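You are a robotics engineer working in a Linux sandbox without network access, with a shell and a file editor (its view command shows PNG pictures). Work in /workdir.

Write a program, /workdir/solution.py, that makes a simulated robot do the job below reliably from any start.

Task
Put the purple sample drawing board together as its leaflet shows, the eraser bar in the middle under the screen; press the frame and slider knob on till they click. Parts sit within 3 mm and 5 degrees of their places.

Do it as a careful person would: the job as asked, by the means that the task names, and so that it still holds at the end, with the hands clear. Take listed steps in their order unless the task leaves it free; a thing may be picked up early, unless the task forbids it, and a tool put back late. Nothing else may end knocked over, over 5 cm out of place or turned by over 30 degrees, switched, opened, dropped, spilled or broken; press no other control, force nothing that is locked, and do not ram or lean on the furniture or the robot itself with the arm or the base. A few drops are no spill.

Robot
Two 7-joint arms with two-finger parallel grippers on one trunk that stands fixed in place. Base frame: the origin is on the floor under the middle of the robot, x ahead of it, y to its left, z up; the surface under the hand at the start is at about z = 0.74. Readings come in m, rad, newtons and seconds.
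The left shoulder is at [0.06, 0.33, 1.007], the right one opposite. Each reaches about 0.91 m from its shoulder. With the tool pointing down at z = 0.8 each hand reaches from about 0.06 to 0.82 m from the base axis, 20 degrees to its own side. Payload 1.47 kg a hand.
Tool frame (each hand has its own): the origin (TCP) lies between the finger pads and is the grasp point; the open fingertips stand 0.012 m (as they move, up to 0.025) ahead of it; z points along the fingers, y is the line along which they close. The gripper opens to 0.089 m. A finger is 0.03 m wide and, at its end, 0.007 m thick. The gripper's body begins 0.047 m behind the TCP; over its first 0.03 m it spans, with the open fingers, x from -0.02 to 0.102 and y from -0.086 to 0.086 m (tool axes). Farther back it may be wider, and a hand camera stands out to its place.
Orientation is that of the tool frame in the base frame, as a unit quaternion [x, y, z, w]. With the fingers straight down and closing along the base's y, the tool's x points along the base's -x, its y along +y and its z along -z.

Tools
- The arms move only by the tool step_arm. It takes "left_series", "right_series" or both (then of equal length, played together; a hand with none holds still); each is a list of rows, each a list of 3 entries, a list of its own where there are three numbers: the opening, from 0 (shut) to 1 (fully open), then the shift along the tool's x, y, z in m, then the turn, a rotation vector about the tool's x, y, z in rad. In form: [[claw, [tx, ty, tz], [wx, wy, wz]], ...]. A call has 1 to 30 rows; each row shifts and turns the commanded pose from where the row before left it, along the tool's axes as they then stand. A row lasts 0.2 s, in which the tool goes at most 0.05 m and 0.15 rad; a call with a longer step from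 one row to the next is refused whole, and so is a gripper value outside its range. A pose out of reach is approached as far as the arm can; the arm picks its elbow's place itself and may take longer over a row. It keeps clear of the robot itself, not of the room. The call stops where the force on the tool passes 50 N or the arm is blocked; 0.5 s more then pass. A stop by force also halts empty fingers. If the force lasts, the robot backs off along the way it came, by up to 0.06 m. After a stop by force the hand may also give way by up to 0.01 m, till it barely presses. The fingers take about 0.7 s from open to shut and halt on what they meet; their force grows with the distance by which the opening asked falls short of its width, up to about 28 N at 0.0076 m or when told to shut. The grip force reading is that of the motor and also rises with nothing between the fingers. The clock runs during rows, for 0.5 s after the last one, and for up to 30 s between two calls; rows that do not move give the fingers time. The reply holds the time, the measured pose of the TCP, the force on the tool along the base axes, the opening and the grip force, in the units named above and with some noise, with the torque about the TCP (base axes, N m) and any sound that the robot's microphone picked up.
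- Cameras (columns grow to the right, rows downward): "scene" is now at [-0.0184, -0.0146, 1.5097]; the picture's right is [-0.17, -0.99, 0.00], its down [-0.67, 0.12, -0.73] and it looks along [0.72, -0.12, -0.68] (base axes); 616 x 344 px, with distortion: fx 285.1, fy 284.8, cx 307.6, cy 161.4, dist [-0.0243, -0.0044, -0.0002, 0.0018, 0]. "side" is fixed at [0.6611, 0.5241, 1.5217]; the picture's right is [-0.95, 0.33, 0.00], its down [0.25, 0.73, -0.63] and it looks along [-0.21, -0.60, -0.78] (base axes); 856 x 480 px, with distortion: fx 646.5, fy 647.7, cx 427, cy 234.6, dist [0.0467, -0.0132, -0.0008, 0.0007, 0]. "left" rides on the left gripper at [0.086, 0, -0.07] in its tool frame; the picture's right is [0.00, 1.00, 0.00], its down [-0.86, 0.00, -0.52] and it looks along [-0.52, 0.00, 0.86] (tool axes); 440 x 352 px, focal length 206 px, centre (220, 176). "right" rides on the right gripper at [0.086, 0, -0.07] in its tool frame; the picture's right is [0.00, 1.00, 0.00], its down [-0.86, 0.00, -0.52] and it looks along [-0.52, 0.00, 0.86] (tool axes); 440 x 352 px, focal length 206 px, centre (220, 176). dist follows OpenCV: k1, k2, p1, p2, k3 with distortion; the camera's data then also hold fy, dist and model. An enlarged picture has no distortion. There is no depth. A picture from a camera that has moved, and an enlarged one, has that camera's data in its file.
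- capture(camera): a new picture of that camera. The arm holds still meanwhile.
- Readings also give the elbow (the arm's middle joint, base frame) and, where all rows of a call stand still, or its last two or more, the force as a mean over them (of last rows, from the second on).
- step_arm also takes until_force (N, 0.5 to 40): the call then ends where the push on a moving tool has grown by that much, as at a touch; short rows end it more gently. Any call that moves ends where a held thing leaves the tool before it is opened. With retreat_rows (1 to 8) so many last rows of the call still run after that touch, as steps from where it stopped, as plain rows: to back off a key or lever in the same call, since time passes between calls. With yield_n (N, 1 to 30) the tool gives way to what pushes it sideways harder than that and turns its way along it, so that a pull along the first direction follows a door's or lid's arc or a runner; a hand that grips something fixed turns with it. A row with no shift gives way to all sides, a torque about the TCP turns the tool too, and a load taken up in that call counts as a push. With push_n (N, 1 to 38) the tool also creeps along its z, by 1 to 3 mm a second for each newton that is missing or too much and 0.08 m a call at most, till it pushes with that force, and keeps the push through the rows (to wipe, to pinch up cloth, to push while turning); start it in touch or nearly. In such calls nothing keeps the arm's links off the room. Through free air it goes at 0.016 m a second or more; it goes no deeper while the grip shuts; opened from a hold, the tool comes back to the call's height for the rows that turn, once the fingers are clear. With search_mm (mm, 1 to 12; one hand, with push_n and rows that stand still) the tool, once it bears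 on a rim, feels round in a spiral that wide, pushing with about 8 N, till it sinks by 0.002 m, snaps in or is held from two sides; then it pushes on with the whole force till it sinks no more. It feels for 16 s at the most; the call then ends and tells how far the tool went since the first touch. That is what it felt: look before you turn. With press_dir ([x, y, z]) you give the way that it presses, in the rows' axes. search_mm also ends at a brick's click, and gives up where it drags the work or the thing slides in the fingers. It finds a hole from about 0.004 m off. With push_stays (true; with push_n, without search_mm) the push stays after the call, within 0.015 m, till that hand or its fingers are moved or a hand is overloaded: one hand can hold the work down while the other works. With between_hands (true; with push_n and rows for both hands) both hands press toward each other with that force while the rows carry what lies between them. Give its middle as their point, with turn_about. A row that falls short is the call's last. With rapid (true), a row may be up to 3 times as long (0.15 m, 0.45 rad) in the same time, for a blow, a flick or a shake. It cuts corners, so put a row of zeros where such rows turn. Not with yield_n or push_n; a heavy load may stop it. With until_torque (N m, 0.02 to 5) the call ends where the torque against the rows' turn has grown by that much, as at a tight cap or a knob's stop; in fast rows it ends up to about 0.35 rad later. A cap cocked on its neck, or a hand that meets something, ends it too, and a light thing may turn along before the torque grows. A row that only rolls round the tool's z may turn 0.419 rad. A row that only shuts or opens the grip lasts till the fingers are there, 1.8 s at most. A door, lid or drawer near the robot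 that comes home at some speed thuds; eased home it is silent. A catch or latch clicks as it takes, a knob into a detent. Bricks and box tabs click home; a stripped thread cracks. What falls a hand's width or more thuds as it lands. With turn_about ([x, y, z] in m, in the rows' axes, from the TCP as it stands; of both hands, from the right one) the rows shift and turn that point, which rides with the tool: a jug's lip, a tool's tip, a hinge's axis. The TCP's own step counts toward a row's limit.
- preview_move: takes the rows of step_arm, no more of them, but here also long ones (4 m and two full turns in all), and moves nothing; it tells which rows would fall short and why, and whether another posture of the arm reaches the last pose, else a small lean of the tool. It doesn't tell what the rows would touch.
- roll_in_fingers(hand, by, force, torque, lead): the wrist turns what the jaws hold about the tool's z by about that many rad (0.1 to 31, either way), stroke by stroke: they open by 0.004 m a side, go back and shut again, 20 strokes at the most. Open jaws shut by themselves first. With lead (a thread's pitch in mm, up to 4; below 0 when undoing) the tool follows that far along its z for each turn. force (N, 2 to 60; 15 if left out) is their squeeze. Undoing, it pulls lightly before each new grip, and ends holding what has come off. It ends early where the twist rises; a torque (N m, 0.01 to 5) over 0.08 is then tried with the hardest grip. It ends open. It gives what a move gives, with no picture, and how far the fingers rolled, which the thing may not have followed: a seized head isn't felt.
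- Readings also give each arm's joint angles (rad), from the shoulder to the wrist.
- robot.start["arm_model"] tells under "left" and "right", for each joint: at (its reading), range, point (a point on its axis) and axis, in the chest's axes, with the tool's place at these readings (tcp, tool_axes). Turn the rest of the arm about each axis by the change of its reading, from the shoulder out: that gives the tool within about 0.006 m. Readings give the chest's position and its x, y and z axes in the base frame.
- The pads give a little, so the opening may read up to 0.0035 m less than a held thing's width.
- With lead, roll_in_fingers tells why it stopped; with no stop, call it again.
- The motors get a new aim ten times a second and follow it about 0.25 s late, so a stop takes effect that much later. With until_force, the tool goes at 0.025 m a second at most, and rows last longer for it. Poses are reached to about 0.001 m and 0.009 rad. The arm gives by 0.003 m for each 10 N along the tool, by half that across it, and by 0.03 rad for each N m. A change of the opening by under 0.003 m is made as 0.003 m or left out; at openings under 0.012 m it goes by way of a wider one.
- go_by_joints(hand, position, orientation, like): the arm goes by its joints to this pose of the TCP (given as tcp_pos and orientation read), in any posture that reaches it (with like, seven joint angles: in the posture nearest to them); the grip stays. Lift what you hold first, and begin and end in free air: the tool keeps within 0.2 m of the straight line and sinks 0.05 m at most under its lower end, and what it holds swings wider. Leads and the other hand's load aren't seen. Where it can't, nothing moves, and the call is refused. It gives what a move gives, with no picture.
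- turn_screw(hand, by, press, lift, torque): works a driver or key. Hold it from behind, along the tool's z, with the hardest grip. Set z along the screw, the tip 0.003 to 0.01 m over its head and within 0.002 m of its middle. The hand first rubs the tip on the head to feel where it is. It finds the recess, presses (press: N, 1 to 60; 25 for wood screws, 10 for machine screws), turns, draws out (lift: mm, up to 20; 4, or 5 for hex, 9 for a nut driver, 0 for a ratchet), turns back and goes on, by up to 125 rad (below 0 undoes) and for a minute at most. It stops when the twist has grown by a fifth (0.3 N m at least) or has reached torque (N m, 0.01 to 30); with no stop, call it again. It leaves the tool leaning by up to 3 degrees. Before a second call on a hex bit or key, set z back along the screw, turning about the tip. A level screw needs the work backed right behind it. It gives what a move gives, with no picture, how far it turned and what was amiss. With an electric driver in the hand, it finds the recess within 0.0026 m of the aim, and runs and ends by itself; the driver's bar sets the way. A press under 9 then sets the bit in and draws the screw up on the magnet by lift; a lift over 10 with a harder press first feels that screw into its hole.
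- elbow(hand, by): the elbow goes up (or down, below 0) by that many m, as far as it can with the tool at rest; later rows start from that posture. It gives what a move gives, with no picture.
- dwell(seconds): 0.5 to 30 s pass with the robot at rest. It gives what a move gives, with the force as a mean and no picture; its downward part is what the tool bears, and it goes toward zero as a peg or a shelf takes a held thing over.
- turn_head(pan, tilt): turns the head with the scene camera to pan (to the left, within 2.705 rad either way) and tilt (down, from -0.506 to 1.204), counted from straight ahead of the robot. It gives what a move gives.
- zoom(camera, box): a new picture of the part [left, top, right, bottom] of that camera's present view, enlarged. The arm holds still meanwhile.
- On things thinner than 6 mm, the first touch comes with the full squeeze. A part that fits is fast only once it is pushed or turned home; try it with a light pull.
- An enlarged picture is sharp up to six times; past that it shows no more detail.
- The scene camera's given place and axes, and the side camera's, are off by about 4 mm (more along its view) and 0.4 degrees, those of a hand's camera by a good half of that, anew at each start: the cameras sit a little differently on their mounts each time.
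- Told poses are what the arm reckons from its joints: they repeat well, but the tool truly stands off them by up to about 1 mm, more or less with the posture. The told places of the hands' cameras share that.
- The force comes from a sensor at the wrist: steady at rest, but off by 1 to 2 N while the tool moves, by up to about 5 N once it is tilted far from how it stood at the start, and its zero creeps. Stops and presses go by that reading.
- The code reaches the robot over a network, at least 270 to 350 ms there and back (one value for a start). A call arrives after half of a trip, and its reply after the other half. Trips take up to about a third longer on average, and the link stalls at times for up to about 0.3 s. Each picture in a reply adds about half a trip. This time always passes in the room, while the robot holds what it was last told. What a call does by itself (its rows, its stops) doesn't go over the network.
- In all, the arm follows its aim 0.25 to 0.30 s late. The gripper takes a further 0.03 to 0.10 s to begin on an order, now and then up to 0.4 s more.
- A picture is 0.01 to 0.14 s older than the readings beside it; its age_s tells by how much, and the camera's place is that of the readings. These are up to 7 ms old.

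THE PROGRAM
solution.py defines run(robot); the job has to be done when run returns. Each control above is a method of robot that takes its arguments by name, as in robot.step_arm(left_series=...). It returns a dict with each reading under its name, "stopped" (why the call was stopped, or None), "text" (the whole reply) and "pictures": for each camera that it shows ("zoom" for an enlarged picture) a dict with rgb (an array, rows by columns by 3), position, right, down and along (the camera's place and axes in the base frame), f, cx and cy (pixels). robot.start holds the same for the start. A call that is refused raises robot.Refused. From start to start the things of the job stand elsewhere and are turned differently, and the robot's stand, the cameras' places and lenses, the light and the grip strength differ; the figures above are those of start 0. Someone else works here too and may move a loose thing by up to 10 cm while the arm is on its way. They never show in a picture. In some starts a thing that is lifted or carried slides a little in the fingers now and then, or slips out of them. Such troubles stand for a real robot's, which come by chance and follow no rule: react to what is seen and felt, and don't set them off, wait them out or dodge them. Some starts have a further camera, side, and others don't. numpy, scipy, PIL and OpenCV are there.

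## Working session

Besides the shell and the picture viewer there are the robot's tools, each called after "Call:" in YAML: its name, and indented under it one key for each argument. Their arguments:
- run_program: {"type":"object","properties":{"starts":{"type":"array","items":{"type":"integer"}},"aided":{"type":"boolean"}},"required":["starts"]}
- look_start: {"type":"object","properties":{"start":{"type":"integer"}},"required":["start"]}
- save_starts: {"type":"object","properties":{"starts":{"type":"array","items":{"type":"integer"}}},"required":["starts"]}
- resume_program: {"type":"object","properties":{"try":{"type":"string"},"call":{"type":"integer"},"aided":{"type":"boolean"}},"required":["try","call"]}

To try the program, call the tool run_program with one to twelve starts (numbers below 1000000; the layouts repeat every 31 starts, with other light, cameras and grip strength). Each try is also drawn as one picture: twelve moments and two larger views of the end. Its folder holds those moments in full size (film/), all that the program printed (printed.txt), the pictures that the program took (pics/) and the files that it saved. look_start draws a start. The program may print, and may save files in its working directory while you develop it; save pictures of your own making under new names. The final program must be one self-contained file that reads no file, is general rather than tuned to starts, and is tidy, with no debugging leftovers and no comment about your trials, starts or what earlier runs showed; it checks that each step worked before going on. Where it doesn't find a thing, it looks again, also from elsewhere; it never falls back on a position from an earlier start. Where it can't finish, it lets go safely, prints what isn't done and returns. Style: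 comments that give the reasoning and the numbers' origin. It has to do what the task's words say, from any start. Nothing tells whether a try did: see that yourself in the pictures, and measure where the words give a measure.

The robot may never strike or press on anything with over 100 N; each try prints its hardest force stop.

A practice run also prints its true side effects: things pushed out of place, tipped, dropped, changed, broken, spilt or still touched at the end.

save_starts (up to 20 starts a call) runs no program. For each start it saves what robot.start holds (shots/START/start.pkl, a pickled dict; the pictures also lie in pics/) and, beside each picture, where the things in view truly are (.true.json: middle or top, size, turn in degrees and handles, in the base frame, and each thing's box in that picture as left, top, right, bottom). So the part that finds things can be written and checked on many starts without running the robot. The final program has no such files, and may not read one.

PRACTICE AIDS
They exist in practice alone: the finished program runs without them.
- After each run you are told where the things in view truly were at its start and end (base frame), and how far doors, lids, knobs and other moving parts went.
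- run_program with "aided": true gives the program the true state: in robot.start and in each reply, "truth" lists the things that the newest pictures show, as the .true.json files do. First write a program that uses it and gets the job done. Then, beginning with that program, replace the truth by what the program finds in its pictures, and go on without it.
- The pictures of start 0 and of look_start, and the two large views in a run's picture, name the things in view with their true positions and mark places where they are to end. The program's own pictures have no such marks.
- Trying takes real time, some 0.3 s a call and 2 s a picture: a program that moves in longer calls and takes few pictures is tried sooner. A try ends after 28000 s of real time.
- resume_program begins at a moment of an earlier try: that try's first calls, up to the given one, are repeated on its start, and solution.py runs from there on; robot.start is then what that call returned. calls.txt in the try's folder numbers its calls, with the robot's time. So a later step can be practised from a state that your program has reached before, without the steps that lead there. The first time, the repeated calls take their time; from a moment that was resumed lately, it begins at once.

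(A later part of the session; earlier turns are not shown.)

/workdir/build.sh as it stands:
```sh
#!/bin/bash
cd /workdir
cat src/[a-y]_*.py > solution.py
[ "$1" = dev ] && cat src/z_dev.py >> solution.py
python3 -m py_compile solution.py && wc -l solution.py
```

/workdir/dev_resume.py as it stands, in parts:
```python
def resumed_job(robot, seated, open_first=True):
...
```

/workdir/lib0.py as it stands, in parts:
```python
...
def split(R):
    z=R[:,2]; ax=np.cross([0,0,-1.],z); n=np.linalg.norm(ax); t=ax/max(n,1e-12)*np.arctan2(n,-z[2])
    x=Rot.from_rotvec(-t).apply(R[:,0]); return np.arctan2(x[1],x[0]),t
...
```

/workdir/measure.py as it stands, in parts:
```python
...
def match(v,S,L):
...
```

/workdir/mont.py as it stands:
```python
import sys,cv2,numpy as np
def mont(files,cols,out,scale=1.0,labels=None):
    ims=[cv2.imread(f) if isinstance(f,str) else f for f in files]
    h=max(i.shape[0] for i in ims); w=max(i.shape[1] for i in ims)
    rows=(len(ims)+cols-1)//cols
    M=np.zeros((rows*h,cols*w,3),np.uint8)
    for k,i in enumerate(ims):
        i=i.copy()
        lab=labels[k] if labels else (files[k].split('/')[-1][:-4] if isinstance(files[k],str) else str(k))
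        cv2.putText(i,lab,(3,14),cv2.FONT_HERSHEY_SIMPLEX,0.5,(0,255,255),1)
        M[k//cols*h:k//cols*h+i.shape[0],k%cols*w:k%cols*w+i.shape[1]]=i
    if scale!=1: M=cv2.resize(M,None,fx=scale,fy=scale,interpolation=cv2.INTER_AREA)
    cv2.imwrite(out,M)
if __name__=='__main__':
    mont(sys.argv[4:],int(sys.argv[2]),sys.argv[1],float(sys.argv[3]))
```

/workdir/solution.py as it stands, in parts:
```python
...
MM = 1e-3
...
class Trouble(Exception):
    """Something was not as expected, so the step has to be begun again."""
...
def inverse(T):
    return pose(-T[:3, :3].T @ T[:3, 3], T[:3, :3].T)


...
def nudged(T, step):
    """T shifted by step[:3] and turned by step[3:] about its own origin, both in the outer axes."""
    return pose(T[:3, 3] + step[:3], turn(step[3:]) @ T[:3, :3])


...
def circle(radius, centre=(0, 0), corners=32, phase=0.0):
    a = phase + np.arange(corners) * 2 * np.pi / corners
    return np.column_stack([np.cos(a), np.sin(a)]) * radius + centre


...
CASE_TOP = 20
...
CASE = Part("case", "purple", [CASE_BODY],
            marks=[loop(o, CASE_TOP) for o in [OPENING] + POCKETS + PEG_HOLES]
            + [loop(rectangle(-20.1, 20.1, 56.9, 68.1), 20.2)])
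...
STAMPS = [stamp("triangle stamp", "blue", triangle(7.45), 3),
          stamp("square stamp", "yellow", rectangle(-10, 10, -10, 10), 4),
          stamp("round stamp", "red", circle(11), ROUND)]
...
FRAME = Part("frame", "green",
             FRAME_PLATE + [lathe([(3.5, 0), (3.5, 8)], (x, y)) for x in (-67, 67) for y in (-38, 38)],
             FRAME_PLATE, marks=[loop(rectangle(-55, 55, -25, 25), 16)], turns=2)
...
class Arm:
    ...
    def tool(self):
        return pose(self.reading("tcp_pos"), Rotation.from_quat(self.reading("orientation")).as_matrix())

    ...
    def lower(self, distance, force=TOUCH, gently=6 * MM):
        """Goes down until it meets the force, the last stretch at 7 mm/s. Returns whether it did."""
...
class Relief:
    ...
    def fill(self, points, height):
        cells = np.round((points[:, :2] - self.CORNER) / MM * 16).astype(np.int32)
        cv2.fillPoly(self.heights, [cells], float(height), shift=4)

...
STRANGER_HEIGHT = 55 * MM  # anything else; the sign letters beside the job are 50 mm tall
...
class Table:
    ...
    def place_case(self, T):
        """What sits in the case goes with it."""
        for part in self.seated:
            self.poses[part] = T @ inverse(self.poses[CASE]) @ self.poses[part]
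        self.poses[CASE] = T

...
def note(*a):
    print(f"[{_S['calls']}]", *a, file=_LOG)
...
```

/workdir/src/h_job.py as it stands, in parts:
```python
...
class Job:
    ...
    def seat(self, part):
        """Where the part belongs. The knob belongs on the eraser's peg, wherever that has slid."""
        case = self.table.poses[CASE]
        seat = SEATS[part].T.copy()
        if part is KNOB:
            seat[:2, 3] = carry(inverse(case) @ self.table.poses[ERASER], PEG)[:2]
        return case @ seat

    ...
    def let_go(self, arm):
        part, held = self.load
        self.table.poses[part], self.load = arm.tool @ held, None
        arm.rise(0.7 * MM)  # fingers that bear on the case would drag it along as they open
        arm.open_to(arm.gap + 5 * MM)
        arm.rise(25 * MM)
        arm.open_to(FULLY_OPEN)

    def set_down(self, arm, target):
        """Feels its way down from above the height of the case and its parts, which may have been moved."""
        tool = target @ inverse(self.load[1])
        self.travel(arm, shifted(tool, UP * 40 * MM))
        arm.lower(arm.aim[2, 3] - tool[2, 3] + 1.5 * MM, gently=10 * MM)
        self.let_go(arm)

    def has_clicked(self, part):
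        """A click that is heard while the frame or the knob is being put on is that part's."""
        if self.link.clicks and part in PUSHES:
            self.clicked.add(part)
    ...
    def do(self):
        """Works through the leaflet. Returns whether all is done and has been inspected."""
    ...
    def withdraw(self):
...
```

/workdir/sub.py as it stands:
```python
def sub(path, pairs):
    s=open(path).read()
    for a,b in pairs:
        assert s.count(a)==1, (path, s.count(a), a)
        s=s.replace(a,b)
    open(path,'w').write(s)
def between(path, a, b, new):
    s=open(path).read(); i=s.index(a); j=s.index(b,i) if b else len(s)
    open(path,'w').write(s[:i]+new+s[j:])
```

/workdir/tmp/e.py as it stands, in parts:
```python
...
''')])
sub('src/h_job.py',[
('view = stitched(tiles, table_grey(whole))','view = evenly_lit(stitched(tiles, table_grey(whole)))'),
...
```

```bash
cd /workdir && cat src/e_arm.py src/z_dev.py dev_resume.py exp.py; cat runs/040_start149/log.txt | cut -c1-200 | tail -80
```

```text
# ---------------------------------------------------------------------------------------------
# The arms
# ---------------------------------------------------------------------------------------------

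FULLY_OPEN = 88.8 * MM
PAD = 15.5  # half a finger's width, in mm
EYE = np.array([0.086, 0, -0.07])  # the hand camera's place in the tool frame
GAZE = np.array([-0.515, 0, 0.857])  # and where it looks
CLEAR_GAZE = np.array([-0.375, 0, 0.927])  # 9 degrees farther from the fingers
LONGEST_REACH = 0.638  # from shoulder to wrist, found with preview_move
TOUCH = 4  # N: twice the error of the force reading on the move
HARDEST_PRESS = 35  # N: push fits take 30 at most, and one more step stays under the stop at 50
GIVE = 0.15 * MM  # the arm's give for each N across the tool, from its description


def tip_reach(gap):
    """How far the fingertips stand ahead of the TCP. They swing on links of 55 mm."""
    return -0.03 + np.sqrt(0.055 ** 2 - (gap / 2 - 0.009) ** 2)


def gripper(gap, opening=None):
    """The hand as boxes (low corner, high corner), with the room it needs between gap and opening."""
    tip, inner, outer = tip_reach(gap) / MM, gap / 2 / MM, (opening or gap) / 2 / MM
    finger = [((-PAD, inner, tip - 40), (PAD, outer + 7, tip)),
              ((-8, outer + 7, tip - 45), (8, outer + 13, tip - 9)),
              ((-14, inner, tip - 60), (14, outer + 24, tip - 40)),
              ((-14, 0, tip - 100), (14, outer + 42, tip - 54))]
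    mirrored = [((low[0], -high[1], low[2]), (high[0], -low[1], high[2])) for low, high in finger]
    body, camera = ((-24, -50, -100), (24, 50, -47)), ((24, -16, -100), (108, 16, -66))
    wrist = ((-56, -48, -200), (48, 48, -80))
    return np.array(finger + mirrored + [body, camera, wrist]) * MM


def skin(boxes):
    """Points on the boxes' faces: 5 mm apart near the fingertips and ever wider behind them."""
    points = []
    for low, high in boxes:
        pitch = 5 * MM + 0.12 * (boxes[0, 1, 2] - high[2])
        grid = np.stack(np.meshgrid(*[np.linspace(a, b, 2 + int((b - a) / pitch)) for a, b in zip(low, high)]), -1)
        points.append(grid[((grid == low) | (grid == high)).any(-1)])
    return np.vstack(points)


def pointing_down(yaw, pitch=0.0):
    """The tool with its camera toward yaw, pitched so that the fingers point that way too."""
    return turn(UP * yaw) @ np.diag([1.0, -1, -1]) @ turn([0, pitch, 0])


def lean_and_yaw(R):
    """Splits the tool's turn into a lean (a level rotation vector) and the yaw of pointing_down."""
    axis = np.cross(-UP, R[:3, 2])
    lean = axis / max(length(axis), 1e-12) * np.arctan2(length(axis), -R[2, 2])
    return lean, yaw_of(turn(-lean) @ R[:3, :3])


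class Link:
    """Calls the robot and keeps its newest readings."""

    def __init__(self, robot):
        self.robot, self.readings = robot, dict(robot.start)
        self.clicks = 0  # how many the microphone has picked up

    def __call__(self, control, **arguments):
        try:
            reply = getattr(self.robot, control)(**arguments)
        except self.robot.Refused as refusal:
            raise Trouble(f"{control} was refused: {refusal}") from None
        self.readings.update(reply)
        self.clicks += any(sound in str(reply.get("heard")) for sound in ("snap", "click"))
        return reply


def table_grey(picture):
    """The colour that this camera gives the table: the median of the pale spots on it."""
    view = View.of(picture)
    grid = np.stack(np.meshgrid(np.arange(0.3, 0.8, 0.005), np.arange(-0.5, 0.5, 0.005), TABLE), -1)
    uv = view.project(grid.reshape(-1, 3))
    column, row = uv[view.shows(uv)].astype(int).T
    pale = (view.hsv[row, column, 1] < 0.3) & (view.hsv[row, column, 2] > 60)
    return np.median(view.rgb[row[pale], column[pale]], axis=0)


class Arm:
    def __init__(self, link, side):
        self.link, self.side = link, side
        self.sign = 1 if side == "left" else -1
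        self.shoulder = np.array([0.06, 0.33 * self.sign, 1.007])
        self.aim = self.tool  # rows count from the commanded pose, so it is kept track of
        self.opening = FULLY_OPEN
        self.grey = table_grey(link.readings["pictures"][side])
        self.mount = None  # the correction of the camera's seat, once it has been measured
        self.parked = False

    def reading(self, name):
        return self.link.readings[f"{self.side}_{name}"]

    @property
    def tool(self):
        return pose(self.reading("tcp_pos"), Rotation.from_quat(self.reading("orientation")).as_matrix())

    @property
    def gap(self):
        return float(np.clip(self.reading("finger_gap"), 0, FULLY_OPEN))

    # -- what it can reach

    def heading(self, point):
        return np.arctan2(point[..., 1] - self.shoulder[1], point[..., 0] - self.shoulder[0])

    def twist(self, yaw, point):
        """About the last joint's angle from the middle of its range: the camera then faces outward."""
        return wrap(yaw - self.heading(point) + 0.2 * self.sign)

    def strain(self, tools):
        """A cost for each tool pose: 0 if it is easy, infinite if it is out of reach."""
        z = tools[..., :3, 2]
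        back = self.shoulder - (tools[..., :3, 3] - 0.247 * z)  # the flange is 247 mm behind the TCP
        inward = back - z * (back * z).sum(-1, keepdims=True)
        span = length(back - 0.076 * inward / length(inward)[..., None])  # and the wrist 76 mm beside it
        spare = np.minimum(LONGEST_REACH - span, span - 0.19)
        twist = np.abs(self.twist(yaw_of(tools[..., :3, [1, 0]]) + np.pi / 2, tools[..., :3, 3]))
        cost = (np.maximum(0.04 - spare, 0) / 0.025) ** 2 + (np.maximum(twist - 60 * DEG, 0) / (70 * DEG)) ** 2
        return np.where((spare > 0.007) & (twist < 152 * DEG) & (z[..., 2] < -0.4), cost, np.inf)

    @property
    def contorted(self):
        """Left to itself the arm may roll its upper arm round. In such a posture the hand truly
        stands up to 7 mm off its told pose, and the first joint soon meets its limit."""
        return abs(self.reading("joint angles")[2]) > 0.75

    def ready_for(self, goal):
        """The pose in free air from which the arm reaches straight out toward the goal."""
        heading = self.heading(goal[:3, 3])
        return pose(self.shoulder + turn(UP * heading) @ (0.5, 0, -0.06), pointing_down(heading))

    def viewpoint(self, point, swing, distance, wanted):
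        """The tool pose whose camera looks at the point, swung round it and leaning about as wanted."""
        heading = self.heading(point)
        level_axis = np.array([np.sin(heading), -np.cos(heading), 0])
        leans = np.arange(-20, 51, 10)
        turns = [turn(level_axis * lean * DEG) @ pointing_down(heading + swing) for lean in leans]
        tools = np.array([pose(point - R @ (EYE + CLEAR_GAZE * distance), R) for R in turns])
        cost = self.strain(tools) + 0.03 * np.abs(leans - wanted)
        if not np.isfinite(cost.min()):
            raise Trouble(f"the {self.side} hand can't look there")
        return tools[np.argmin(cost)]

    # -- moving

    def route(self, start, goal, stride=0.04):
        """Poses along the straight line, one a row, that keep the last joint within its range."""
        (lean0, yaw0), (lean1, yaw1) = lean_and_yaw(start), lean_and_yaw(goal)
        p0, p1 = start[:3, 3], goal[:3, 3]
        swing = self.twist(yaw1, p1) - self.twist(yaw0, p0) + self.heading(p1) - self.heading(p0)
        if abs(wrap(yaw1 - yaw0)) < 20 * DEG:
            swing = wrap(yaw1 - yaw0)
        elif abs(self.twist(yaw0, p0)) > 2.3:  # near the end of the range only the joint tells which end
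            joint = self.sign * self.reading("joint angles")[6]
            swing -= 2 * np.pi * np.round((joint - self.twist(yaw0, p0)) / (2 * np.pi))
        rows = int(np.ceil(max(length(p1 - p0) / stride, (abs(swing) + length(lean1 - lean0)) / 0.14, 1e-9)))
        shares = np.arange(1, rows + 1) / rows
        if rows > 3:  # half steps at both ends, for a gentle start and stop
            shares = np.r_[np.arange(rows) + 0.5, rows] / rows
        return [pose(p0 + s * (p1 - p0), turn(lean0 + s * (lean1 - lean0)) @ pointing_down(yaw0 + s * swing))
                for s in shares]

    def rows(self, poses):
        steps = [inverse(a) @ b for a, b in zip([self.aim] + poses, poses)]
        return [[self.opening / FULLY_OPEN, s[:3, 3].tolist(), turn_vector(s).tolist()] for s in steps]

    def play(self, poses, **options):
        """Runs through the poses. Returns the last reply, which tells if a force ended the move."""
        self.parked = False
        for first in range(0, len(poses), 30):
            batch = poses[first:first + 30]
            reply = self.link("step_arm", **{f"{self.side}_series": self.rows(batch)}, **options)
            self.aim = self.tool if reply["stopped"] or "push_n" in options else batch[-1]
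            if reply["stopped"]:
                break
        if reply["stopped"] and ("left the tool" in reply["stopped"] or not options):
            raise Trouble(reply["stopped"])
        return reply

    def swing_to(self, goal):
        """Goes through free air by the joints, into the posture with the elbow straight up."""
        point = goal[:3, 3]
        like = [-self.sign * self.heading(point), 0.2, 0, 1.9, 0, 1.1, self.sign * self.twist(yaw_of(goal), point)]
        try:
            reply = self.link("go_by_joints", hand=self.side, position=point.tolist(), like=np.array(like).tolist(),
                              orientation=Rotation.from_matrix(goal[:3, :3]).as_quat().tolist())
        except Trouble:  # refused, so the posture has to do as it is
            return self.go(goal, within=0.01)
        self.aim, self.parked = self.tool, False
        if reply["stopped"]:
            raise Trouble(reply["stopped"])

    def go(self, goal, within=1.5 * MM):
        """Goes straight to the goal, then takes up what the readings say is still missing."""
        for _ in range(4):
            self.play(self.route(self.aim, goal))
            error = offset(goal, self.tool)
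            miss = max(length(error[:3]), 0.06 * length(error[3:]))  # a turn counts as at a part's end
            if miss < within:
                return
            self.aim = self.tool
            if length(self.reading("contact_force")) > 15:  # three times the reading's greatest error
                raise Trouble(f"the {self.side} hand met something")
        self.aim = goal if miss < 3 * MM else self.tool
        if miss >= 3 * MM:
            raise Trouble(f"the {self.side} arm fell short by {miss / MM:.0f} mm")

    def settle(self, goal, points):
        """Corrects the tool until these points of its frame are straight over their goals.

        The joints move in steps that are worth about 0.5 mm, so it takes some luck and patience.
        """
        for tolerance in np.linspace(0.25, 0.5, 7) * MM:
            error = carry(self.tool, points) - carry(goal, points)
            note("      settle", np.r_[offset(self.tool, goal)[:3] / MM, offset(self.tool, goal)[3:] / DEG], round(abs(error[:, :2]).max() / MM, 2))
            if abs(error[:, :2]).max() < tolerance and abs(error[:, 2]).max() < 1.2 * MM:
                return
            self.play([nudged(self.aim, 0.7 * offset(goal, self.tool))])

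    def rise(self, distance):
        self.play(self.route(self.aim, shifted(self.aim, UP * distance), stride=0.015))

    def lower(self, distance, force=TOUCH, gently=6 * MM):
        """Goes down until it meets the force, the last stretch at 7 mm/s. Returns whether it did."""
        before = self.reading("contact_force")[2]
        fast = max(distance - gently, 0)
        depths = np.r_[np.linspace(0, fast, 1 + int(np.ceil(fast / (5 * MM))))[1:],
                       np.linspace(fast, distance, 2 + int((distance - fast) / (1.4 * MM)))[1:]]
        reply = self.play([shifted(self.aim, -UP * d) for d in depths], until_force=force)
        return bool(reply["stopped"]) or self.reading("contact_force")[2] - before > 0.75 * force

    def press(self, distance):
        """Goes down to a touch and presses ever harder until there is a click, or it is too hard.

        Under a push the arm gives way outward by about half of what it gives upward, and would
        shove the work along. So the aim goes inward as it goes down, and yields to what is left.
        """
        clicks, unloaded = self.link.clicks, np.array(self.reading("contact_force"))
        if not self.lower(distance, gently=distance):
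            raise Trouble("the fingertips met nothing to press")
        touch = self.aim
        inward = -turn(UP * self.heading(touch[:3, 3]))[:, 0]
        for _ in range(14):
            force = self.reading("contact_force") - unloaded
            if self.link.clicks > clicks or force[2] > HARDEST_PRESS:
                break
            self.play([shifted(self.aim, 3 * MM * (0.47 * inward - UP) + GIVE * force * (1, 1, 0))])
        self.play(self.route(self.aim, shifted(touch, UP * 2 * MM), stride=0.01))

    def open_to(self, opening):
        self.opening = float(np.clip(opening, 0, FULLY_OPEN))
        self.play([self.aim])

    # -- seeing

    def look(self, point, size):
        """An enlarged picture that spans at least size round the point.

        The place that is told with a picture differs by about 1 mm from what the tool's reading
        implies. The moves go by that reading, so the camera's place is taken from it, too.
        """
        self.link("dwell", seconds=0.5)  # the arm creeps by up to 0.7 mm after a long move
        tool = self.tool
        axes = np.column_stack([(0, 1, 0), np.cross(GAZE, (0, 1, 0)), GAZE])
        x, y, z = (carry(inverse(tool), point) - EYE) @ axes
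        frame = np.array([220, 176])  # half the picture, whose focal length is 206 px
        half = frame * np.clip(206 * size / 2 / z / frame[1], 1 / 6, 1)
        middle = np.clip(frame + 206 * np.array([x, y]) / z, half, 2 * frame - half)
        reply = self.link("zoom", camera=self.side, box=np.r_[middle - half, middle + half].tolist())
        picture = {**reply["pictures"]["zoom"], "position": carry(tool, EYE)}
        view = View.of(picture, self.grey, np.eye(4) if self.mount is None else self.mount)
        view.in_front = [(tool, np.block([[np.eye(3), -high[:, None]], [-np.eye(3), low[:, None]]]))
                         for low, high in gripper(self.gap)[:8]]
        return view


# ------------------------------------ development hooks (not in the final program)
import os, pickle, time, traceback
np.set_printoptions(suppress=True, precision=2, linewidth=900)
_LOG = open("log.txt", "a", buffering=1)
_S = dict(calls=0, pics=0, job=None, fits=[], t=time.time())
def note(*a):
    print(f"[{_S['calls']}]", *a, file=_LOG)
_call = Link.__call__
def _logged(self, control, **k):
    r = _call(self, control, **k); _S['calls'] += 1
    opts = {a: b for a, b in k.items() if 'series' not in a and a not in ('box', 'press_dir')}
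    if control == 'step_arm' and (opts or r['stopped'] or 'heard' in r):
        h = 'left' if 'left_series' in k else 'right'
        extra = [l for l in r['text'].split('\n') if not l.startswith(('left_', 'right_', 'chest', 'head', 'clock', 'left joints', 'right joints'))]
        note('   ', h[0], opts, 'F', r[h + '_contact_force'], 'gap', r[h + '_finger_gap'], 'z', r[h + '_tcp_pos'][2], ' | '.join(extra).replace('; the commanded pose is now the measured one', '').replace('the force on the tool changed by as much as was asked', 'touch')[:360])
    return r
Link.__call__ = _logged
_look = Arm.look
def _look2(self, point, size):
    v = _look(self, point, size); v.n = _S['calls']; return v
Arm.look = _look2
_fit = Fit.__init__
def _fit2(self, part, guess, views, unsure, reach, relief=None, **k):
    _fit(self, part, guess, views, unsure, reach, relief, **k)
    if hasattr(views[0], 'n'): _S['fits'].append((self, part.look_at(guess), guess, views, relief))
Fit.__init__ = _fit2
def _flush():
    groups = {}
    for f in _S['fits']: groups.setdefault((f[3][0].n, f[1].name), []).append(f)
    _S['fits'] = []
    os.makedirs('ov', exist_ok=True)
    for (n, name), fs in groups.items():
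        fit = best_of([f[0] for f in fs]); fit, part, guess, views, relief = next(f for f in fs if f[0] is fit)
        d = offset(fit.T, fs[0][2])
        note(f'    fit {n} {name}', np.array([f[0].score for f in fs]), fit.count, 'd', np.r_[d[:3] / MM, d[3:] / DEG], 'z', round((fit.T[2, 3] - TABLE) / MM, 1), 'tilt', round(tilt_of(fit.T) / DEG, 1))
        for v in views:
            im = np.clip(v.rgb * 140, 0, 255).astype(np.uint8)[..., ::-1].copy()
            cam = v.camera @ fit.mount
            keep = v.in_front
            if part is not CASE: v.in_front = keep[:8]
            P, uv, N, t = edge_points(part, fit.T, v, cam, relief); v.in_front = keep
            if len(P):
                e, ok = nearest_edges(v, uv, N, 2.5, v.tint(part.colour), t)
                for p, o in zip(uv, ok & (abs(e) < 1.1)): cv2.circle(im, tuple(np.round(p * 16).astype(int)), 10, (0, 255, 0) if o else (0, 0, 255), -1, shift=4)
            cv2.imwrite(f'ov/{v.n:03d}_{name.split()[0]}.jpg', im)
def _wrap(cls, name, show=None):
    f = getattr(cls, name)
    def g(self, *a, **k):
        if show is None: note(name, *[getattr(x, 'name', getattr(x, 'side', '')) for x in a], f"t={_S['job'].link.readings['clock']:.0f}" if _S['job'] else '')
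        try:
            r = f(self, *a, **k)
            if show: show(self, r, *a)
            return r
        except Trouble as t:
            if not hasattr(t, 'told'): t.told = 1; note('TROUBLE', name, t)
            raise
        finally: _flush()
    setattr(cls, name, g)
for _n in ('survey', 'measure_case', 'locate', 'grasp', 'insert', 'set_down', 'install', 'recover', 'press_home', 'search', 'inspect'):
    if hasattr(Job, _n): _wrap(Job, _n)
_wrap(Job, 'refit_case', lambda s, r, *a: None)
def _plan(s, p, *a):
    if p.arm is None: return note("  plan none")
    note(f"  plan {p.arm.side} hold {s.holds.index(p.hold)} pitch {np.degrees(np.arcsin(p.grip[2, 0])):.0f} roll {np.degrees(np.arcsin(p.grip[2, 1])):.0f} cost {p.cost:.1f} staged {p.staged} tilt after {tilt_of(p.target) / DEG:.0f}")
for _n in ('plan', 'in_place', 'righting'): _wrap(Planner, _n, _plan)
_wrap(Arm, 'go', lambda s, r, goal, *a: note('    go miss', np.r_[offset(s.tool, goal)[:3] / MM, offset(s.tool, goal)[3:] / DEG]) if os.environ.get('GO') else None)
def _sight(s, r, ov):
    note('  sighted', {p.name[:3]: tuple(int(x) for x in s.table.middle(p) * 1e3 - (0, 0, 740)) + (int(tilt_of(T) / DEG),) for p, T in s.table.poses.items()})
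    cv2.imwrite(f"ov/{_S['calls']:03d}_survey.jpg", np.clip(ov.view.rgb * 140, 0, 255).astype(np.uint8)[..., ::-1])
_wrap(Job, 'sight_parts', _sight)
_lal = Job.look_at_load
def _lal2(self, arm):
    v = _lal(self, arm); os.makedirs('held', exist_ok=True)
    pickle.dump(dict(part=self.load[0].name, held=self.load[1], tool=arm.tool, rgb=v.rgb.astype(np.float16), camera=v.camera, f=v.f, centre=v.centre,
                     in_front=v.in_front, gap=arm.gap, poses={p.name: T for p, T in self.table.poses.items()}), open(f'held/{v.n:03d}.pkl', 'wb'))
    return v
Job.look_at_load = _lal2
_init = Job.__init__
def _init2(self, robot):
    _init(self, robot); _S['job'] = self; os.makedirs('ov', exist_ok=True)
Job.__init__ = _init2
_run = run
def run(robot):
    try: _run(robot)
    except Exception: note(traceback.format_exc()); raise
    finally: note('mounts', [None if a.mount is None else offset(a.mount, np.eye(4)) * 1e3 for a in _S['job'].arms], 'real', round(time.time() - _S['t']))

def resumed_job(robot, seated, open_first=True):
    pics = {c: robot.capture(camera=c)["pictures"][c] for c in ("left", "right")}
    robot.start["pictures"] = pics
    job = Job(robot)
    for arm in job.arms:
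        arm.opening = FULLY_OPEN
    job.survey()
    for p in PARTS[:seated]:
        job.table.poses[p] = job.seat(p); job.table.seated.append(p)
    return job
def tell(r):
    note("TEXT", " | ".join(l for l in r['text'].split('\n') if not l.startswith(('left_', 'right_', 'chest', 'head', 'clock', 'left joints', 'right joints'))))


def run(robot):
    try:
        job = resumed_job(robot, 3)
        orig = Job.insert; state = dict(n=0)
        def insert(self, part, plan):
            state['n'] += 1
            if state['n'] == 1:
                old = self.seat(part)
                self.table.place_case(nudged(self.table.poses[CASE], np.array([0.04, -0.06, 0, 0, 0, 0.3])))
                plan = plan._replace(target=self.seat(part) @ inverse(old) @ plan.target)
            return orig(self, part, plan)
        Job.insert = insert
        ins = Job.install
        def install(self, part):
            if part is STAMPS[2]:
                global TRIES
                TRIES = 2
                def align(self, *a): raise Trouble("injected")
                Job.align = align
            return ins(self, part)
        Job.install = install
        print(job.do())
        job.withdraw()
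    except Exception: note(traceback.format_exc()); raise
    finally: note('mounts', [None if a.mount is None else offset(a.mount, np.eye(4)) * 1e3 for a in _S['job'].arms])
[0] survey t=262
[8]   sighted {'cas': (553, -64, 9, 0), 'scr': (556, -72, 8, 0), 'tri': (651, -116, 10, 0), 'squ': (718, -173, 10, 0), 'rou': (744, -39, 10, 0), 'fra': (758, -322, 8, 0), 'kno': (706, 83, 7, 0), 'sty'
[8] measure_case right t=270
[19]     fit 13 case [0.93 0.45] 1756 d [ 2.75 -0.98  0.   -0.    0.   -0.42] z 0.0 tilt 0.0
[19]   sighted {'cas': (553, -63, 10, 0), 'scr': (556, -71, 8, 0), 'tri': (651, -116, 10, 0), 'squ': (718, -172, 10, 0), 'rou': (744, -38, 10, 0), 'fra': (757, -321, 8, 0), 'kno': (706, 84, 7, 0), 'st
[19] recover t=296
[19] survey t=296
[26]   sighted {'cas': (553, -63, 10, 0), 'scr': (551, -71, 15, 0), 'tri': (638, -121, 24, 0), 'era': (556, -50, 17, 0), 'squ': (718, -172, 10, 0), 'rou': (744, -38, 10, 0), 'fra': (757, -321, 8, 0), 
[26] install square stamp t=310
[26] locate right square stamp t=310
[34]     fit 30 square stamp [0.93 0.92 0.92 0.92 0.94 0.92 0.73 0.93 0.96] 355 d [-0.18 -0.39  0.1   0.01  0.02 92.07] z 0.0 tilt 0.0
[34] aside 117.41 above -12.99
[34]   plan right hold 0 pitch 0 roll 0 cost 0.0 staged False tilt after 0
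[34] grasp square stamp  t=327
[38]     fit 37 square stamp [0.88] 256 d [ 0.01  0.25 -0.18 -0.02 -0.03 -0.01] z -0.2 tilt 0.0
[39]     r {'until_force': 4} F [-0.1, 0.1, -0.3] gap 0.0216 z 0.775 
[43] insert square stamp  t=343
[48] load 0.74 0.74
[48] TROUBLE refit_case the case is not where it was
[48]     fit 48 square stamp [0.74 0.29 0.76 0.73 0.72 0.04 0.19 0.28 0.31 0.5  0.7  0.32 0.73 0.7  0.67 0.27 0.28 0.2  0.53 0.54 0.45 0.79 0.66 0.94 0.94 1.   0.67 0.82 0.78 0.87 0.88 0.92 0.19 0.4  
[48]     fit 48 case [0.04 0.07 0.05] 282 d [-0.26  1.11  0.   -0.   -0.    0.37] z 0.0 tilt 0.0
[48] recover t=351
[49] set_down right  t=354
[51]     r {'until_force': 4} F [0.3, 0.4, 0.5] gap 0.0123 z 0.7953 stopped in row 7 (right hand): touch; the commanded pose now lies on the row's line, as far along as the tool got
[55] survey t=364
[63]   sighted {'cas': (553, -63, 9, 0), 'scr': (552, -71, 14, 0), 'tri': (639, -120, 24, 0), 'era': (556, -50, 16, 0), 'squ': (546, -22, 16, 0), 'rou': (744, -38, 10, 0), 'fra': (757, -321, 8, 0), 'k
[63] measure_case right t=372
[74]     fit 68 case [0.93 0.46] 1687 d [ 4.87 -2.52 -0.01 -0.    0.   -0.42] z -0.0 tilt 0.0
[74]   sighted {'cas': (553, -63, 9, 0), 'scr': (551, -71, 15, 0), 'tri': (638, -120, 23, 0), 'era': (556, -50, 17, 0), 'squ': (546, -22, 16, 0), 'rou': (744, -38, 10, 0), 'fra': (757, -321, 8, 0), 'k
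[74] install square stamp t=394
[74] locate right square stamp t=394
[81]     fit 77 square stamp [0.2  0.3  0.31 0.33 0.3  0.29 0.29 0.33 0.61 0.61 0.27 0.23 0.18 0.62 0.61 0.62 0.62 0.62 0.61 0.62 0.62 0.62] 237 d [-9.49 11.66  9.94 87.96 17.91  0.32] z 15.2 tilt 89.
[83] TROUBLE locate it can't be made out clearly
[83]     fit 77 square stamp [0.65 0.65 0.31 0.33 0.35 0.35 0.39 0.39 0.64 0.63 0.22 0.21 0.2  0.64 0.63 0.65 0.65 0.64 0.64 0.63 0.64 0.64] 382 d [ 0.01 -0.   -0.09 -0.23 -0.07 -0.09] z 15.2 tilt 89.
[83] recover t=414
[83] survey t=414
[92]   sighted {'cas': (553, -63, 9, 0), 'scr': (551, -71, 15, 0), 'tri': (638, -120, 23, 0), 'era': (556, -50, 17, 0), 'squ': (546, -22, 16, 0), 'rou': (744, -38, 10, 0), 'fra': (757, -321, 8, 0), 'k
[92] install square stamp t=425
[92] locate right square stamp t=425
[101]     fit 97 square stamp [0.17 0.26 0.39 0.34 0.27 0.33 0.41 0.39 0.68 0.16 0.19 0.17 0.25 0.15 0.68 0.69 0.49 0.67 0.68 0.68 0.49 0.68] 238 d [-9.66 11.37 10.13 87.72 16.83  0.31] z 15.4 tilt 89
[103] TROUBLE locate it can't be made out clearly
[103]     fit 97 square stamp [0.66 0.66 0.41 0.41 0.41 0.4  0.36 0.35 0.65 0.19 0.19 0.15 0.15 0.17 0.65 0.66 0.65 0.65 0.65 0.66 0.65 0.65] 379 d [-0.01 -0.03  0.14 -0.06  0.48  0.27] z 15.6 tilt 89
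[103] recover t=454
[103] survey t=454
[112]   sighted {'cas': (553, -63, 9, 0), 'scr': (551, -71, 15, 0), 'tri': (638, -120, 23, 0), 'era': (556, -50, 17, 0), 'squ': (546, -23, 16, 0), 'rou': (744, -38, 10, 0), 'fra': (757, -321, 8, 0), '
[112] install square stamp t=466
[112] locate right square stamp t=466
[121]     fit 117 square stamp [0.18 0.24 0.38 0.34 0.34 0.35 0.35 0.27 0.65 0.24 0.21 0.65 0.23 0.19 0.64 0.66 0.66 0.66 0.64 0.64 0.67 0.65] 234 d [-9.56 11.42  9.69 87.68 16.86  0.81] z 15.0 tilt 8
[123]     fit 117 square stamp [0.61 0.61 0.38 0.35 0.35 0.37 0.4  0.37 0.62 0.17 0.62 0.22 0.2  0.19 0.61 0.61 0.62 0.62 0.61 0.61 0.61 0.62] 379 d [0.01 0.07 0.31 0.01 0.42 0.02] z 15.3 tilt 89.4
[123] aside 138.53 above 12.35
[123]   plan none
[123] grasp square stamp  t=491
[123] TROUBLE grasp no grip reaches it
[123] recover t=491
[123] survey t=491
[132]   sighted {'cas': (553, -63, 9, 0), 'scr': (551, -71, 15, 0), 'tri': (638, -120, 23, 0), 'era': (556, -50, 17, 0), 'squ': (546, -23, 16, 0), 'rou': (744, -38, 10, 0), 'fra': (757, -321, 8, 0), '
[132] install square stamp t=503
[132] locate right square stamp t=503
[140]     fit 136 square stamp [0.2  0.3  0.33 0.33 0.35 0.38 0.35 0.36 0.62 0.62 0.23 0.24 0.14 0.26 0.62 0.62 0.54 0.61 0.62 0.62 0.54 0.61] 237 d [-9.43 11.72 10.35 88.24 17.71  0.35] z 15.6 tilt 9
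[142]     fit 136 square stamp [0.61 0.61 0.39 0.36 0.33 0.37 0.39 0.4  0.61 0.61 0.21 0.2  0.18 0.61 0.62 0.62 0.6  0.61 0.61 0.61 0.61 0.61] 381 d [-0.13  0.   -0.35 -0.34 -0.14  0.04] z 15.3 tilt 8
[142] aside 138.80 above 12.33
[142]   plan none
[142] grasp square stamp  t=531
[142] TROUBLE grasp no grip reaches it
[142] recover t=531
[142] survey t=531
[151]   sighted {'cas': (553, -63, 9, 0), 'scr': (551, -71, 15, 0), 'tri': (638, -120, 23, 0), 'era': (556, -50, 17, 0), 'squ': (546, -22, 16, 0), 'rou': (744, -38, 10, 0), 'fra': (757, -321, 8, 0), '
[151] install square stamp t=544
[151] locate right square stamp t=544
[160]     fit 156 square stamp [0.19 0.28 0.36 0.37 0.37 0.32 0.33 0.37 0.65 0.16 0.17 0.18 0.23 0.18 0.67 0.67 0.68 0.68 0.67 0.67 0.67 0.67] 236 d [-9.84 11.24  9.44 87.6  17.68 -0.33] z 14.8 tilt 8
[162]     fit 156 square stamp [0.62 0.62 0.39 0.4  0.37 0.41 0.38 0.39 0.62 0.18 0.23 0.15 0.18 0.63 0.63 0.63 0.63 0.63 0.63 0.63 0.63 0.63] 380 d [ 0.01  0.12  0.46 -0.02  0.11  0.08] z 15.2 tilt 8
[162] aside 138.58 above 12.27
[162]   plan none
[162] grasp square stamp  t=572
[162] TROUBLE grasp no grip reaches it
[162] recover t=572
[165] mounts [None, array([-1.43,  1.46,  3.67,  2.77, -3.54, -1.52])]
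```

```bash
cd /workdir && ls runs/040_start149/ov | head -50 && python3 mont.py tmp/m.png 3 1.2 runs/040_start149/ov/077_square.jpg runs/040_start149/ov/08[0-3]_square.jpg runs/040_start149/ov/097_square.jpg runs/040_start149/ov/10[0-3]_square.jpg
```

```text
008_survey.jpg
013_case.jpg
016_case.jpg
019_case.jpg
019_survey.jpg
026_survey.jpg
030_square.jpg
034_square.jpg
037_square.jpg
048_case.jpg
048_square.jpg
063_survey.jpg
068_case.jpg
071_case.jpg
074_case.jpg
074_survey.jpg
077_square.jpg
080_square.jpg
083_square.jpg
092_survey.jpg
097_square.jpg
100_square.jpg
103_square.jpg
112_survey.jpg
117_square.jpg
120_square.jpg
123_square.jpg
132_survey.jpg
136_square.jpg
139_square.jpg
142_square.jpg
151_survey.jpg
156_square.jpg
159_square.jpg
162_square.jpg
```

View /workdir/tmp/m.png

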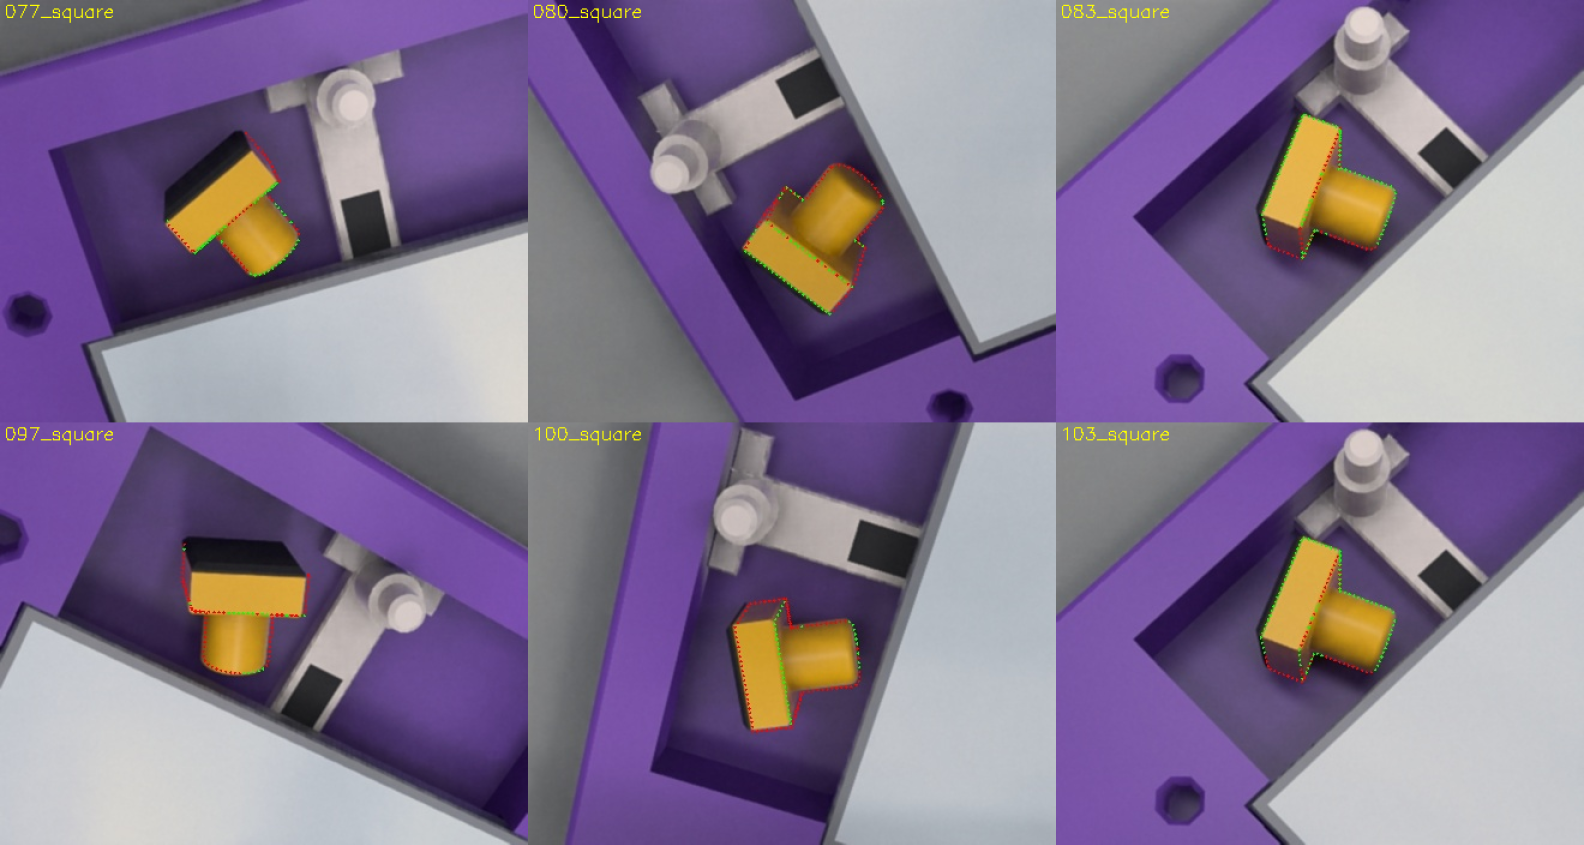

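```bash
cd /workdir && cat t_stats.py | head -40; for d in runs/027_* runs/028_* runs/031_* runs/036_* runs/037_*; do python3 - "$d" <<'E'
import sys,re
d=sys.argv[1]
L=open(d+'/log.txt').read().split('\n')
ctx=None
for i,l in enumerate(L):
    m=re.match(r'\[(\d+)\] (grasp|insert|set_down|press_home|locate) (.*)',l)
    if m: ctx=(int(m.group(1)),m.group(2),m.group(3)[:18])
    if 'TROUBLE' in l and ('left the tool' in l or 'not in the fingers' in l):
        n=int(re.match(r'\[(\d+)\]',l).group(1))
        print(d[5:],ctx[1],ctx[2],'+%d'%(n-ctx[0]),re.sub(r'.*TROUBLE','',l)[:60])
E
done
```

```text
import re,glob,sys,collections,numpy as np
S=collections.defaultdict(list)
for run in sys.argv[1:]:
    ctx=None; first=False
    for l in open(run+'/log.txt'):
        m=re.match(r'\[\d+\] (locate|grasp|insert|measure_case|survey)',l)
        if m: ctx=m[1]
        m=re.match(r'\[\d+\] +fit \d+ (\w+).*?\[(.*?)\] (\d+) d',l)
        if m: S[ctx,m[1]].append(max(map(float,m[2].split())))
for k in sorted(S): print(k,len(S[k]),np.percentile(S[k],[0,5,15,50,100]).round(2),np.sort(S[k])[:8])
027_start103 insert eraser bar  t=92 +2  go stopped in row 8 (left hand): the held thing left the to
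027_start103 insert screen  t=190 +1  go stopped in row 7 (left hand): the held thing left the to
027_start105 insert eraser bar  t=96 +24  insert stopped in row 1 (left hand): the held thing left th
027_start107 insert knob  t=566 +8  insert it is not in the fingers as it was
028_start115 insert frame  t=393 +2  go stopped in row 1 (left hand): the held thing left the to
031_start128 insert screen  t=152 +1  go stopped in row 7 (left hand): the held thing left the to
031_start49 insert eraser bar  t=63 +1  insert stopped in row 1 (left hand): the held thing left th
036_start132 insert screen  t=169 +2  go stopped in row 14 (left hand): the held thing left the t
036_start137 insert frame  t=410 +2  go stopped in row 14 (right hand): the held thing left the 
036_start139 insert frame  t=397 +2  go stopped in row 7 (right hand): the held thing left the t
037_start137 insert eraser bar  t=106 +8  insert stopped in row 4 (left hand): the held thing left th
037_start137 insert screen  t=242 +2  go stopped in row 6 (left hand): the held thing left the to
037_start146 insert eraser bar  t=69 +2  go stopped in row 4 (left hand): the held thing left the to
037_start146 insert knob  t=626 +2  go stopped in row 6 (right hand): the held thing left the t
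037_start151 insert screen  t=148 +2  go stopped in row 7 (left hand): the held thing left the to
037_start152 insert screen  t=139 +1  go stopped in row 5 (left hand): the held thing left the to
037_start152 insert frame  t=482 +1  insert stopped in row 1 (right hand): the held thing left t
```

```bash
cd /workdir && python3 - <<'E'
from sub import sub
sub('src/h_job.py',[('''        arm.lower(arm.aim[2, 3] - tool[2, 3] + 1.5 * MM, gently=10 * MM)
        self.let_go(arm)
''','''        arm.lower(arm.aim[2, 3] - tool[2, 3] + 1.5 * MM, gently=10 * MM)
        if not self.case_measured and arm.tool[2, 3] > tool[2, 3] + CASE_TOP / 2 * MM:
            self.table.strangers.fill(circle(0.08, target[:2, 3]), STRANGER_HEIGHT)
            raise Trouble("the spot for putting it down is not free")
        self.let_go(arm)
''')])
E
cat > exp.py <<'E'

def run(robot):
    try:
        job = resumed_job(robot, 3)
        orig = Job.insert; state = dict(n=0)
        def insert(self, part, plan):
            state['n'] += 1
            if state['n'] == 1:
                old = self.seat(part)
                self.table.place_case(nudged(self.table.poses[CASE], np.array([0.04, -0.06, 0, 0, 0, 0.3])))
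                plan = plan._replace(target=self.seat(part) @ inverse(old) @ plan.target)
            return orig(self, part, plan)
        Job.insert = insert
        ins = Job.install
        def install(self, part):
            if part is STAMPS[2]:
                raise KeyboardInterrupt
            return ins(self, part)
        Job.install = install
        try: print(job.do())
        except KeyboardInterrupt: pass
        job.withdraw()
    except Exception: note(traceback.format_exc()); raise
E
./build.sh dev; cat dev_resume.py exp.py >> solution.py
```

```text
1913 solution.py
```

Call:
resume_program:
  try: "037_start149"
  call: 149

```text
start 149: the program ran to its end; ended at 480 s after 119 calls; force stops 0; side effects: none; picture: runs/041_start149/film.png
truly, at the start (base frame, m): drawing board case middle [0.553, -0.063, 0.75], turned 167.0 degrees; eraser bar middle [0.514, 0.181, 0.752], turned 178.0 degrees; screen panel middle [0.764, 0.184, 0.76], turned -97.0 degrees; round shape stamp middle [0.746, -0.04, 0.751], turned -104.0 degrees; square shape stamp middle [0.718, -0.173, 0.751], turned 4.0 degrees; triangle shape stamp middle [0.723, -0.095, 0.751], turned -164.0 degrees; drawing stylus middle [0.604, 0.204, 0.761], turned -97.0 degrees; screen frame middle [0.755, -0.321, 0.748], turned -96.0 degrees; slider knob middle [0.709, 0.084, 0.747], turned 18.0 degrees; capital a sign letter middle [0.625, 0.345, 0.765], turned 170.0 degrees; capital h sign letter middle [0.61, 0.43, 0.765], turned -78.0 degrees; capital h sign letter middle [0.71, 0.32, 0.765], turned -82.0 degrees; capital b sign letter middle [0.695, 0.395, 0.765], turned -110.0 degrees; parts rest middle [0.695, 0.192, 0.75], turned -97.0 degrees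; capital t sign letter middle [0.605, 0.52, 0.765], turned -125.0 degrees; ring case middle [0.49, -0.545, 0.753], turned -80.0 degrees
truly, at the end (base frame, m): drawing board case middle [0.554, -0.063, 0.75], turned 167.0 degrees; eraser bar middle [0.557, -0.05, 0.757], turned 167.0 degrees; screen panel middle [0.552, -0.071, 0.756], turned 167.0 degrees; round shape stamp middle [0.746, -0.04, 0.751], turned -104.0 degrees; square shape stamp middle [0.648, -0.084, 0.764], turned -105.0 degrees; triangle shape stamp middle [0.639, -0.121, 0.764], turned 167.0 degrees; drawing stylus middle [0.604, 0.204, 0.761], turned -97.0 degrees; screen frame middle [0.755, -0.321, 0.748], turned -96.0 degrees; slider knob middle [0.709, 0.084, 0.747], turned 18.0 degrees; pink birthday box left front ear middle [0.368, -0.653, 0.741], turned to -0.0 degrees (shut 90.0, open 0.0); ring case middle [0.49, -0.545, 0.753], turned -80.0 degrees; pink birthday box left side middle [0.461, -0.653, 0.741], turned to -0.0 degrees (shut 90.0, open 0.0); pink birthday box wall top middle [0.339, -0.76, 0.741], turned to -0.0 degrees (shut 90.0, open 0.0); pink birthday box inner wall middle [0.311, -0.76, 0.741], turned to -0.0 degrees (shut 90.0, open 0.0); pink birthday box front wall middle [0.368, -0.76, 0.741], turned to -0.0 degrees (shut 90.0, open 0.0); pink birthday box middle [0.461, -0.76, 0.741], turned -90.0 degrees
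truly, parts that move: pink birthday box left front ear turns from 90 (shut) to 0 (open) degrees: -0 at the start, -0 to -0 on the way, -0 at the end; pink birthday box left side turns from 90 (shut) to 0 (open) degrees: -0 at the start, -0 to -0 on the way, -0 at the end; pink birthday box left back ear turns from 90 (shut) to 0 (open) degrees: 0 at the start, 0 to 0 on the way, 0 at the end; pink birthday box wall top turns from 90 (shut) to 0 (open) degrees: -0 at the start, -0 to -0 on the way, -0 at the end; pink birthday box inner wall turns from 90 (shut) to 0 (open) degrees: -0 at the start, -0 to -0 on the way, -0 at the end; pink birthday box front wall turns from 90 (shut) to 0 (open) degrees: -0 at the start, -0 to -0 on the way, -0 at the end
square stamp: the case is not where it was
square stamp: the spot for putting it down is not free
```

```bash
cd /workdir && sed -n 248,256p runs/024_start49/calls.txt | cut -c1-120; cat > exp.py <<'E'

def run(robot):
    try:
        job = resumed_job(robot, 4)
        ins = Job.install
        def install(self, part):
            if part is FRAME:
                raise KeyboardInterrupt
            return ins(self, part)
        Job.install = install
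        try: print(job.do())
        except KeyboardInterrupt: pass
        job.withdraw()
    except Exception: note(traceback.format_exc()); raise
E
./build.sh dev; cat dev_resume.py exp.py >> solution.py
```

```text
248 370.0 s step_arm
249 371.1 s step_arm
250 372.3 s step_arm
251 373.5 s step_arm
252 375.0 s step_arm
253 376.6 s step_arm
254 378.7 s step_arm
255 382.7 s step_arm
256 384.0 s turn_head
1913 solution.py
```

Call:
resume_program:
  try: "024_start49"
  call: 253

```text
start 49: the program ran to its end; ended at 566 s after 100 calls; force stops 0; side effects: none; picture: runs/042_start49/film.png
truly, at the start (base frame, m): drawing board case middle [0.552, 0.066, 0.75], turned -5.0 degrees; eraser bar middle [0.637, 0.39, 0.768], turned 157.0 degrees; screen panel middle [0.719, 0.358, 0.76], turned -89.0 degrees; round shape stamp middle [0.824, 0.369, 0.751], turned 140.0 degrees; square shape stamp middle [0.501, 0.242, 0.751], turned -34.0 degrees; triangle shape stamp middle [0.74, 0.04, 0.751], turned -23.0 degrees; drawing stylus middle [0.557, 0.354, 0.761], turned -89.0 degrees; screen frame middle [0.599, -0.167, 0.748], turned 132.0 degrees; slider knob middle [0.692, 0.217, 0.747], turned -39.0 degrees; capital a sign letter middle [0.575, 0.495, 0.765], turned 170.0 degrees; capital h sign letter middle [0.56, 0.58, 0.765], turned -78.0 degrees; parts rest middle [0.649, 0.356, 0.75], turned -89.0 degrees; capital h sign letter middle [0.66, 0.47, 0.765], turned -82.0 degrees; capital b sign letter middle [0.645, 0.545, 0.765], turned -110.0 degrees; capital t sign letter middle [0.555, 0.67, 0.765], turned -125.0 degrees; capital p sign letter middle [0.73, 0.535, 0.765], turned -165.0 degrees
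truly, at the end (base frame, m): drawing board case middle [0.552, 0.066, 0.75], turned -5.0 degrees; eraser bar middle [0.551, 0.053, 0.757], turned -5.0 degrees; screen panel middle [0.552, 0.074, 0.756], turned -5.0 degrees; round shape stamp middle [0.453, 0.038, 0.764], turned 46.0 degrees; square shape stamp middle [0.456, 0.073, 0.764], turned 175.0 degrees; triangle shape stamp middle [0.459, 0.111, 0.764], turned -5.0 degrees; drawing stylus middle [0.558, 0.354, 0.761], turned -89.0 degrees; screen frame middle [0.599, -0.167, 0.748], turned 132.0 degrees; slider knob middle [0.692, 0.217, 0.747], turned -39.0 degrees; pink birthday box front wall middle [0.318, -0.61, 0.741], turned to -0.0 degrees (shut 90.0, open 0.0); pink birthday box left front ear middle [0.318, -0.503, 0.741], turned to -0.0 degrees (shut 90.0, open 0.0); pink birthday box wall top middle [0.289, -0.61, 0.741], turned to -0.0 degrees (shut 90.0, open 0.0); pink birthday box inner wall middle [0.261, -0.61, 0.741], turned to -0.0 degrees (shut 90.0, open 0.0); pink birthday box middle [0.411, -0.61, 0.741], turned -90.0 degrees; pink birthday box left side middle [0.41, -0.503, 0.741], turned to -0.0 degrees (shut 90.0, open 0.0); pink birthday box right front ear middle [0.318, -0.717, 0.741], turned to -0.0 degrees (shut 90.0, open 0.0)
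truly, parts that move: pink birthday box front wall turns from 90 (shut) to 0 (open) degrees: -0 at the start, -0 to -0 on the way, -0 at the end; pink birthday box left front ear turns from 90 (shut) to 0 (open) degrees: -0 at the start, -0 to -0 on the way, -0 at the end; pink birthday box wall top turns from 90 (shut) to 0 (open) degrees: -0 at the start, -0 to -0 on the way, -0 at the end; pink birthday box inner wall turns from 90 (shut) to 0 (open) degrees: -0 at the start, -0 to -0 on the way, -0 at the end; pink birthday box left side turns from 90 (shut) to 0 (open) degrees: -0 at the start, -0 to -0 on the way, -0 at the end; pink birthday box right front ear turns from 90 (shut) to 0 (open) degrees: -0 at the start, -0 to -0 on the way, -0 at the end
```

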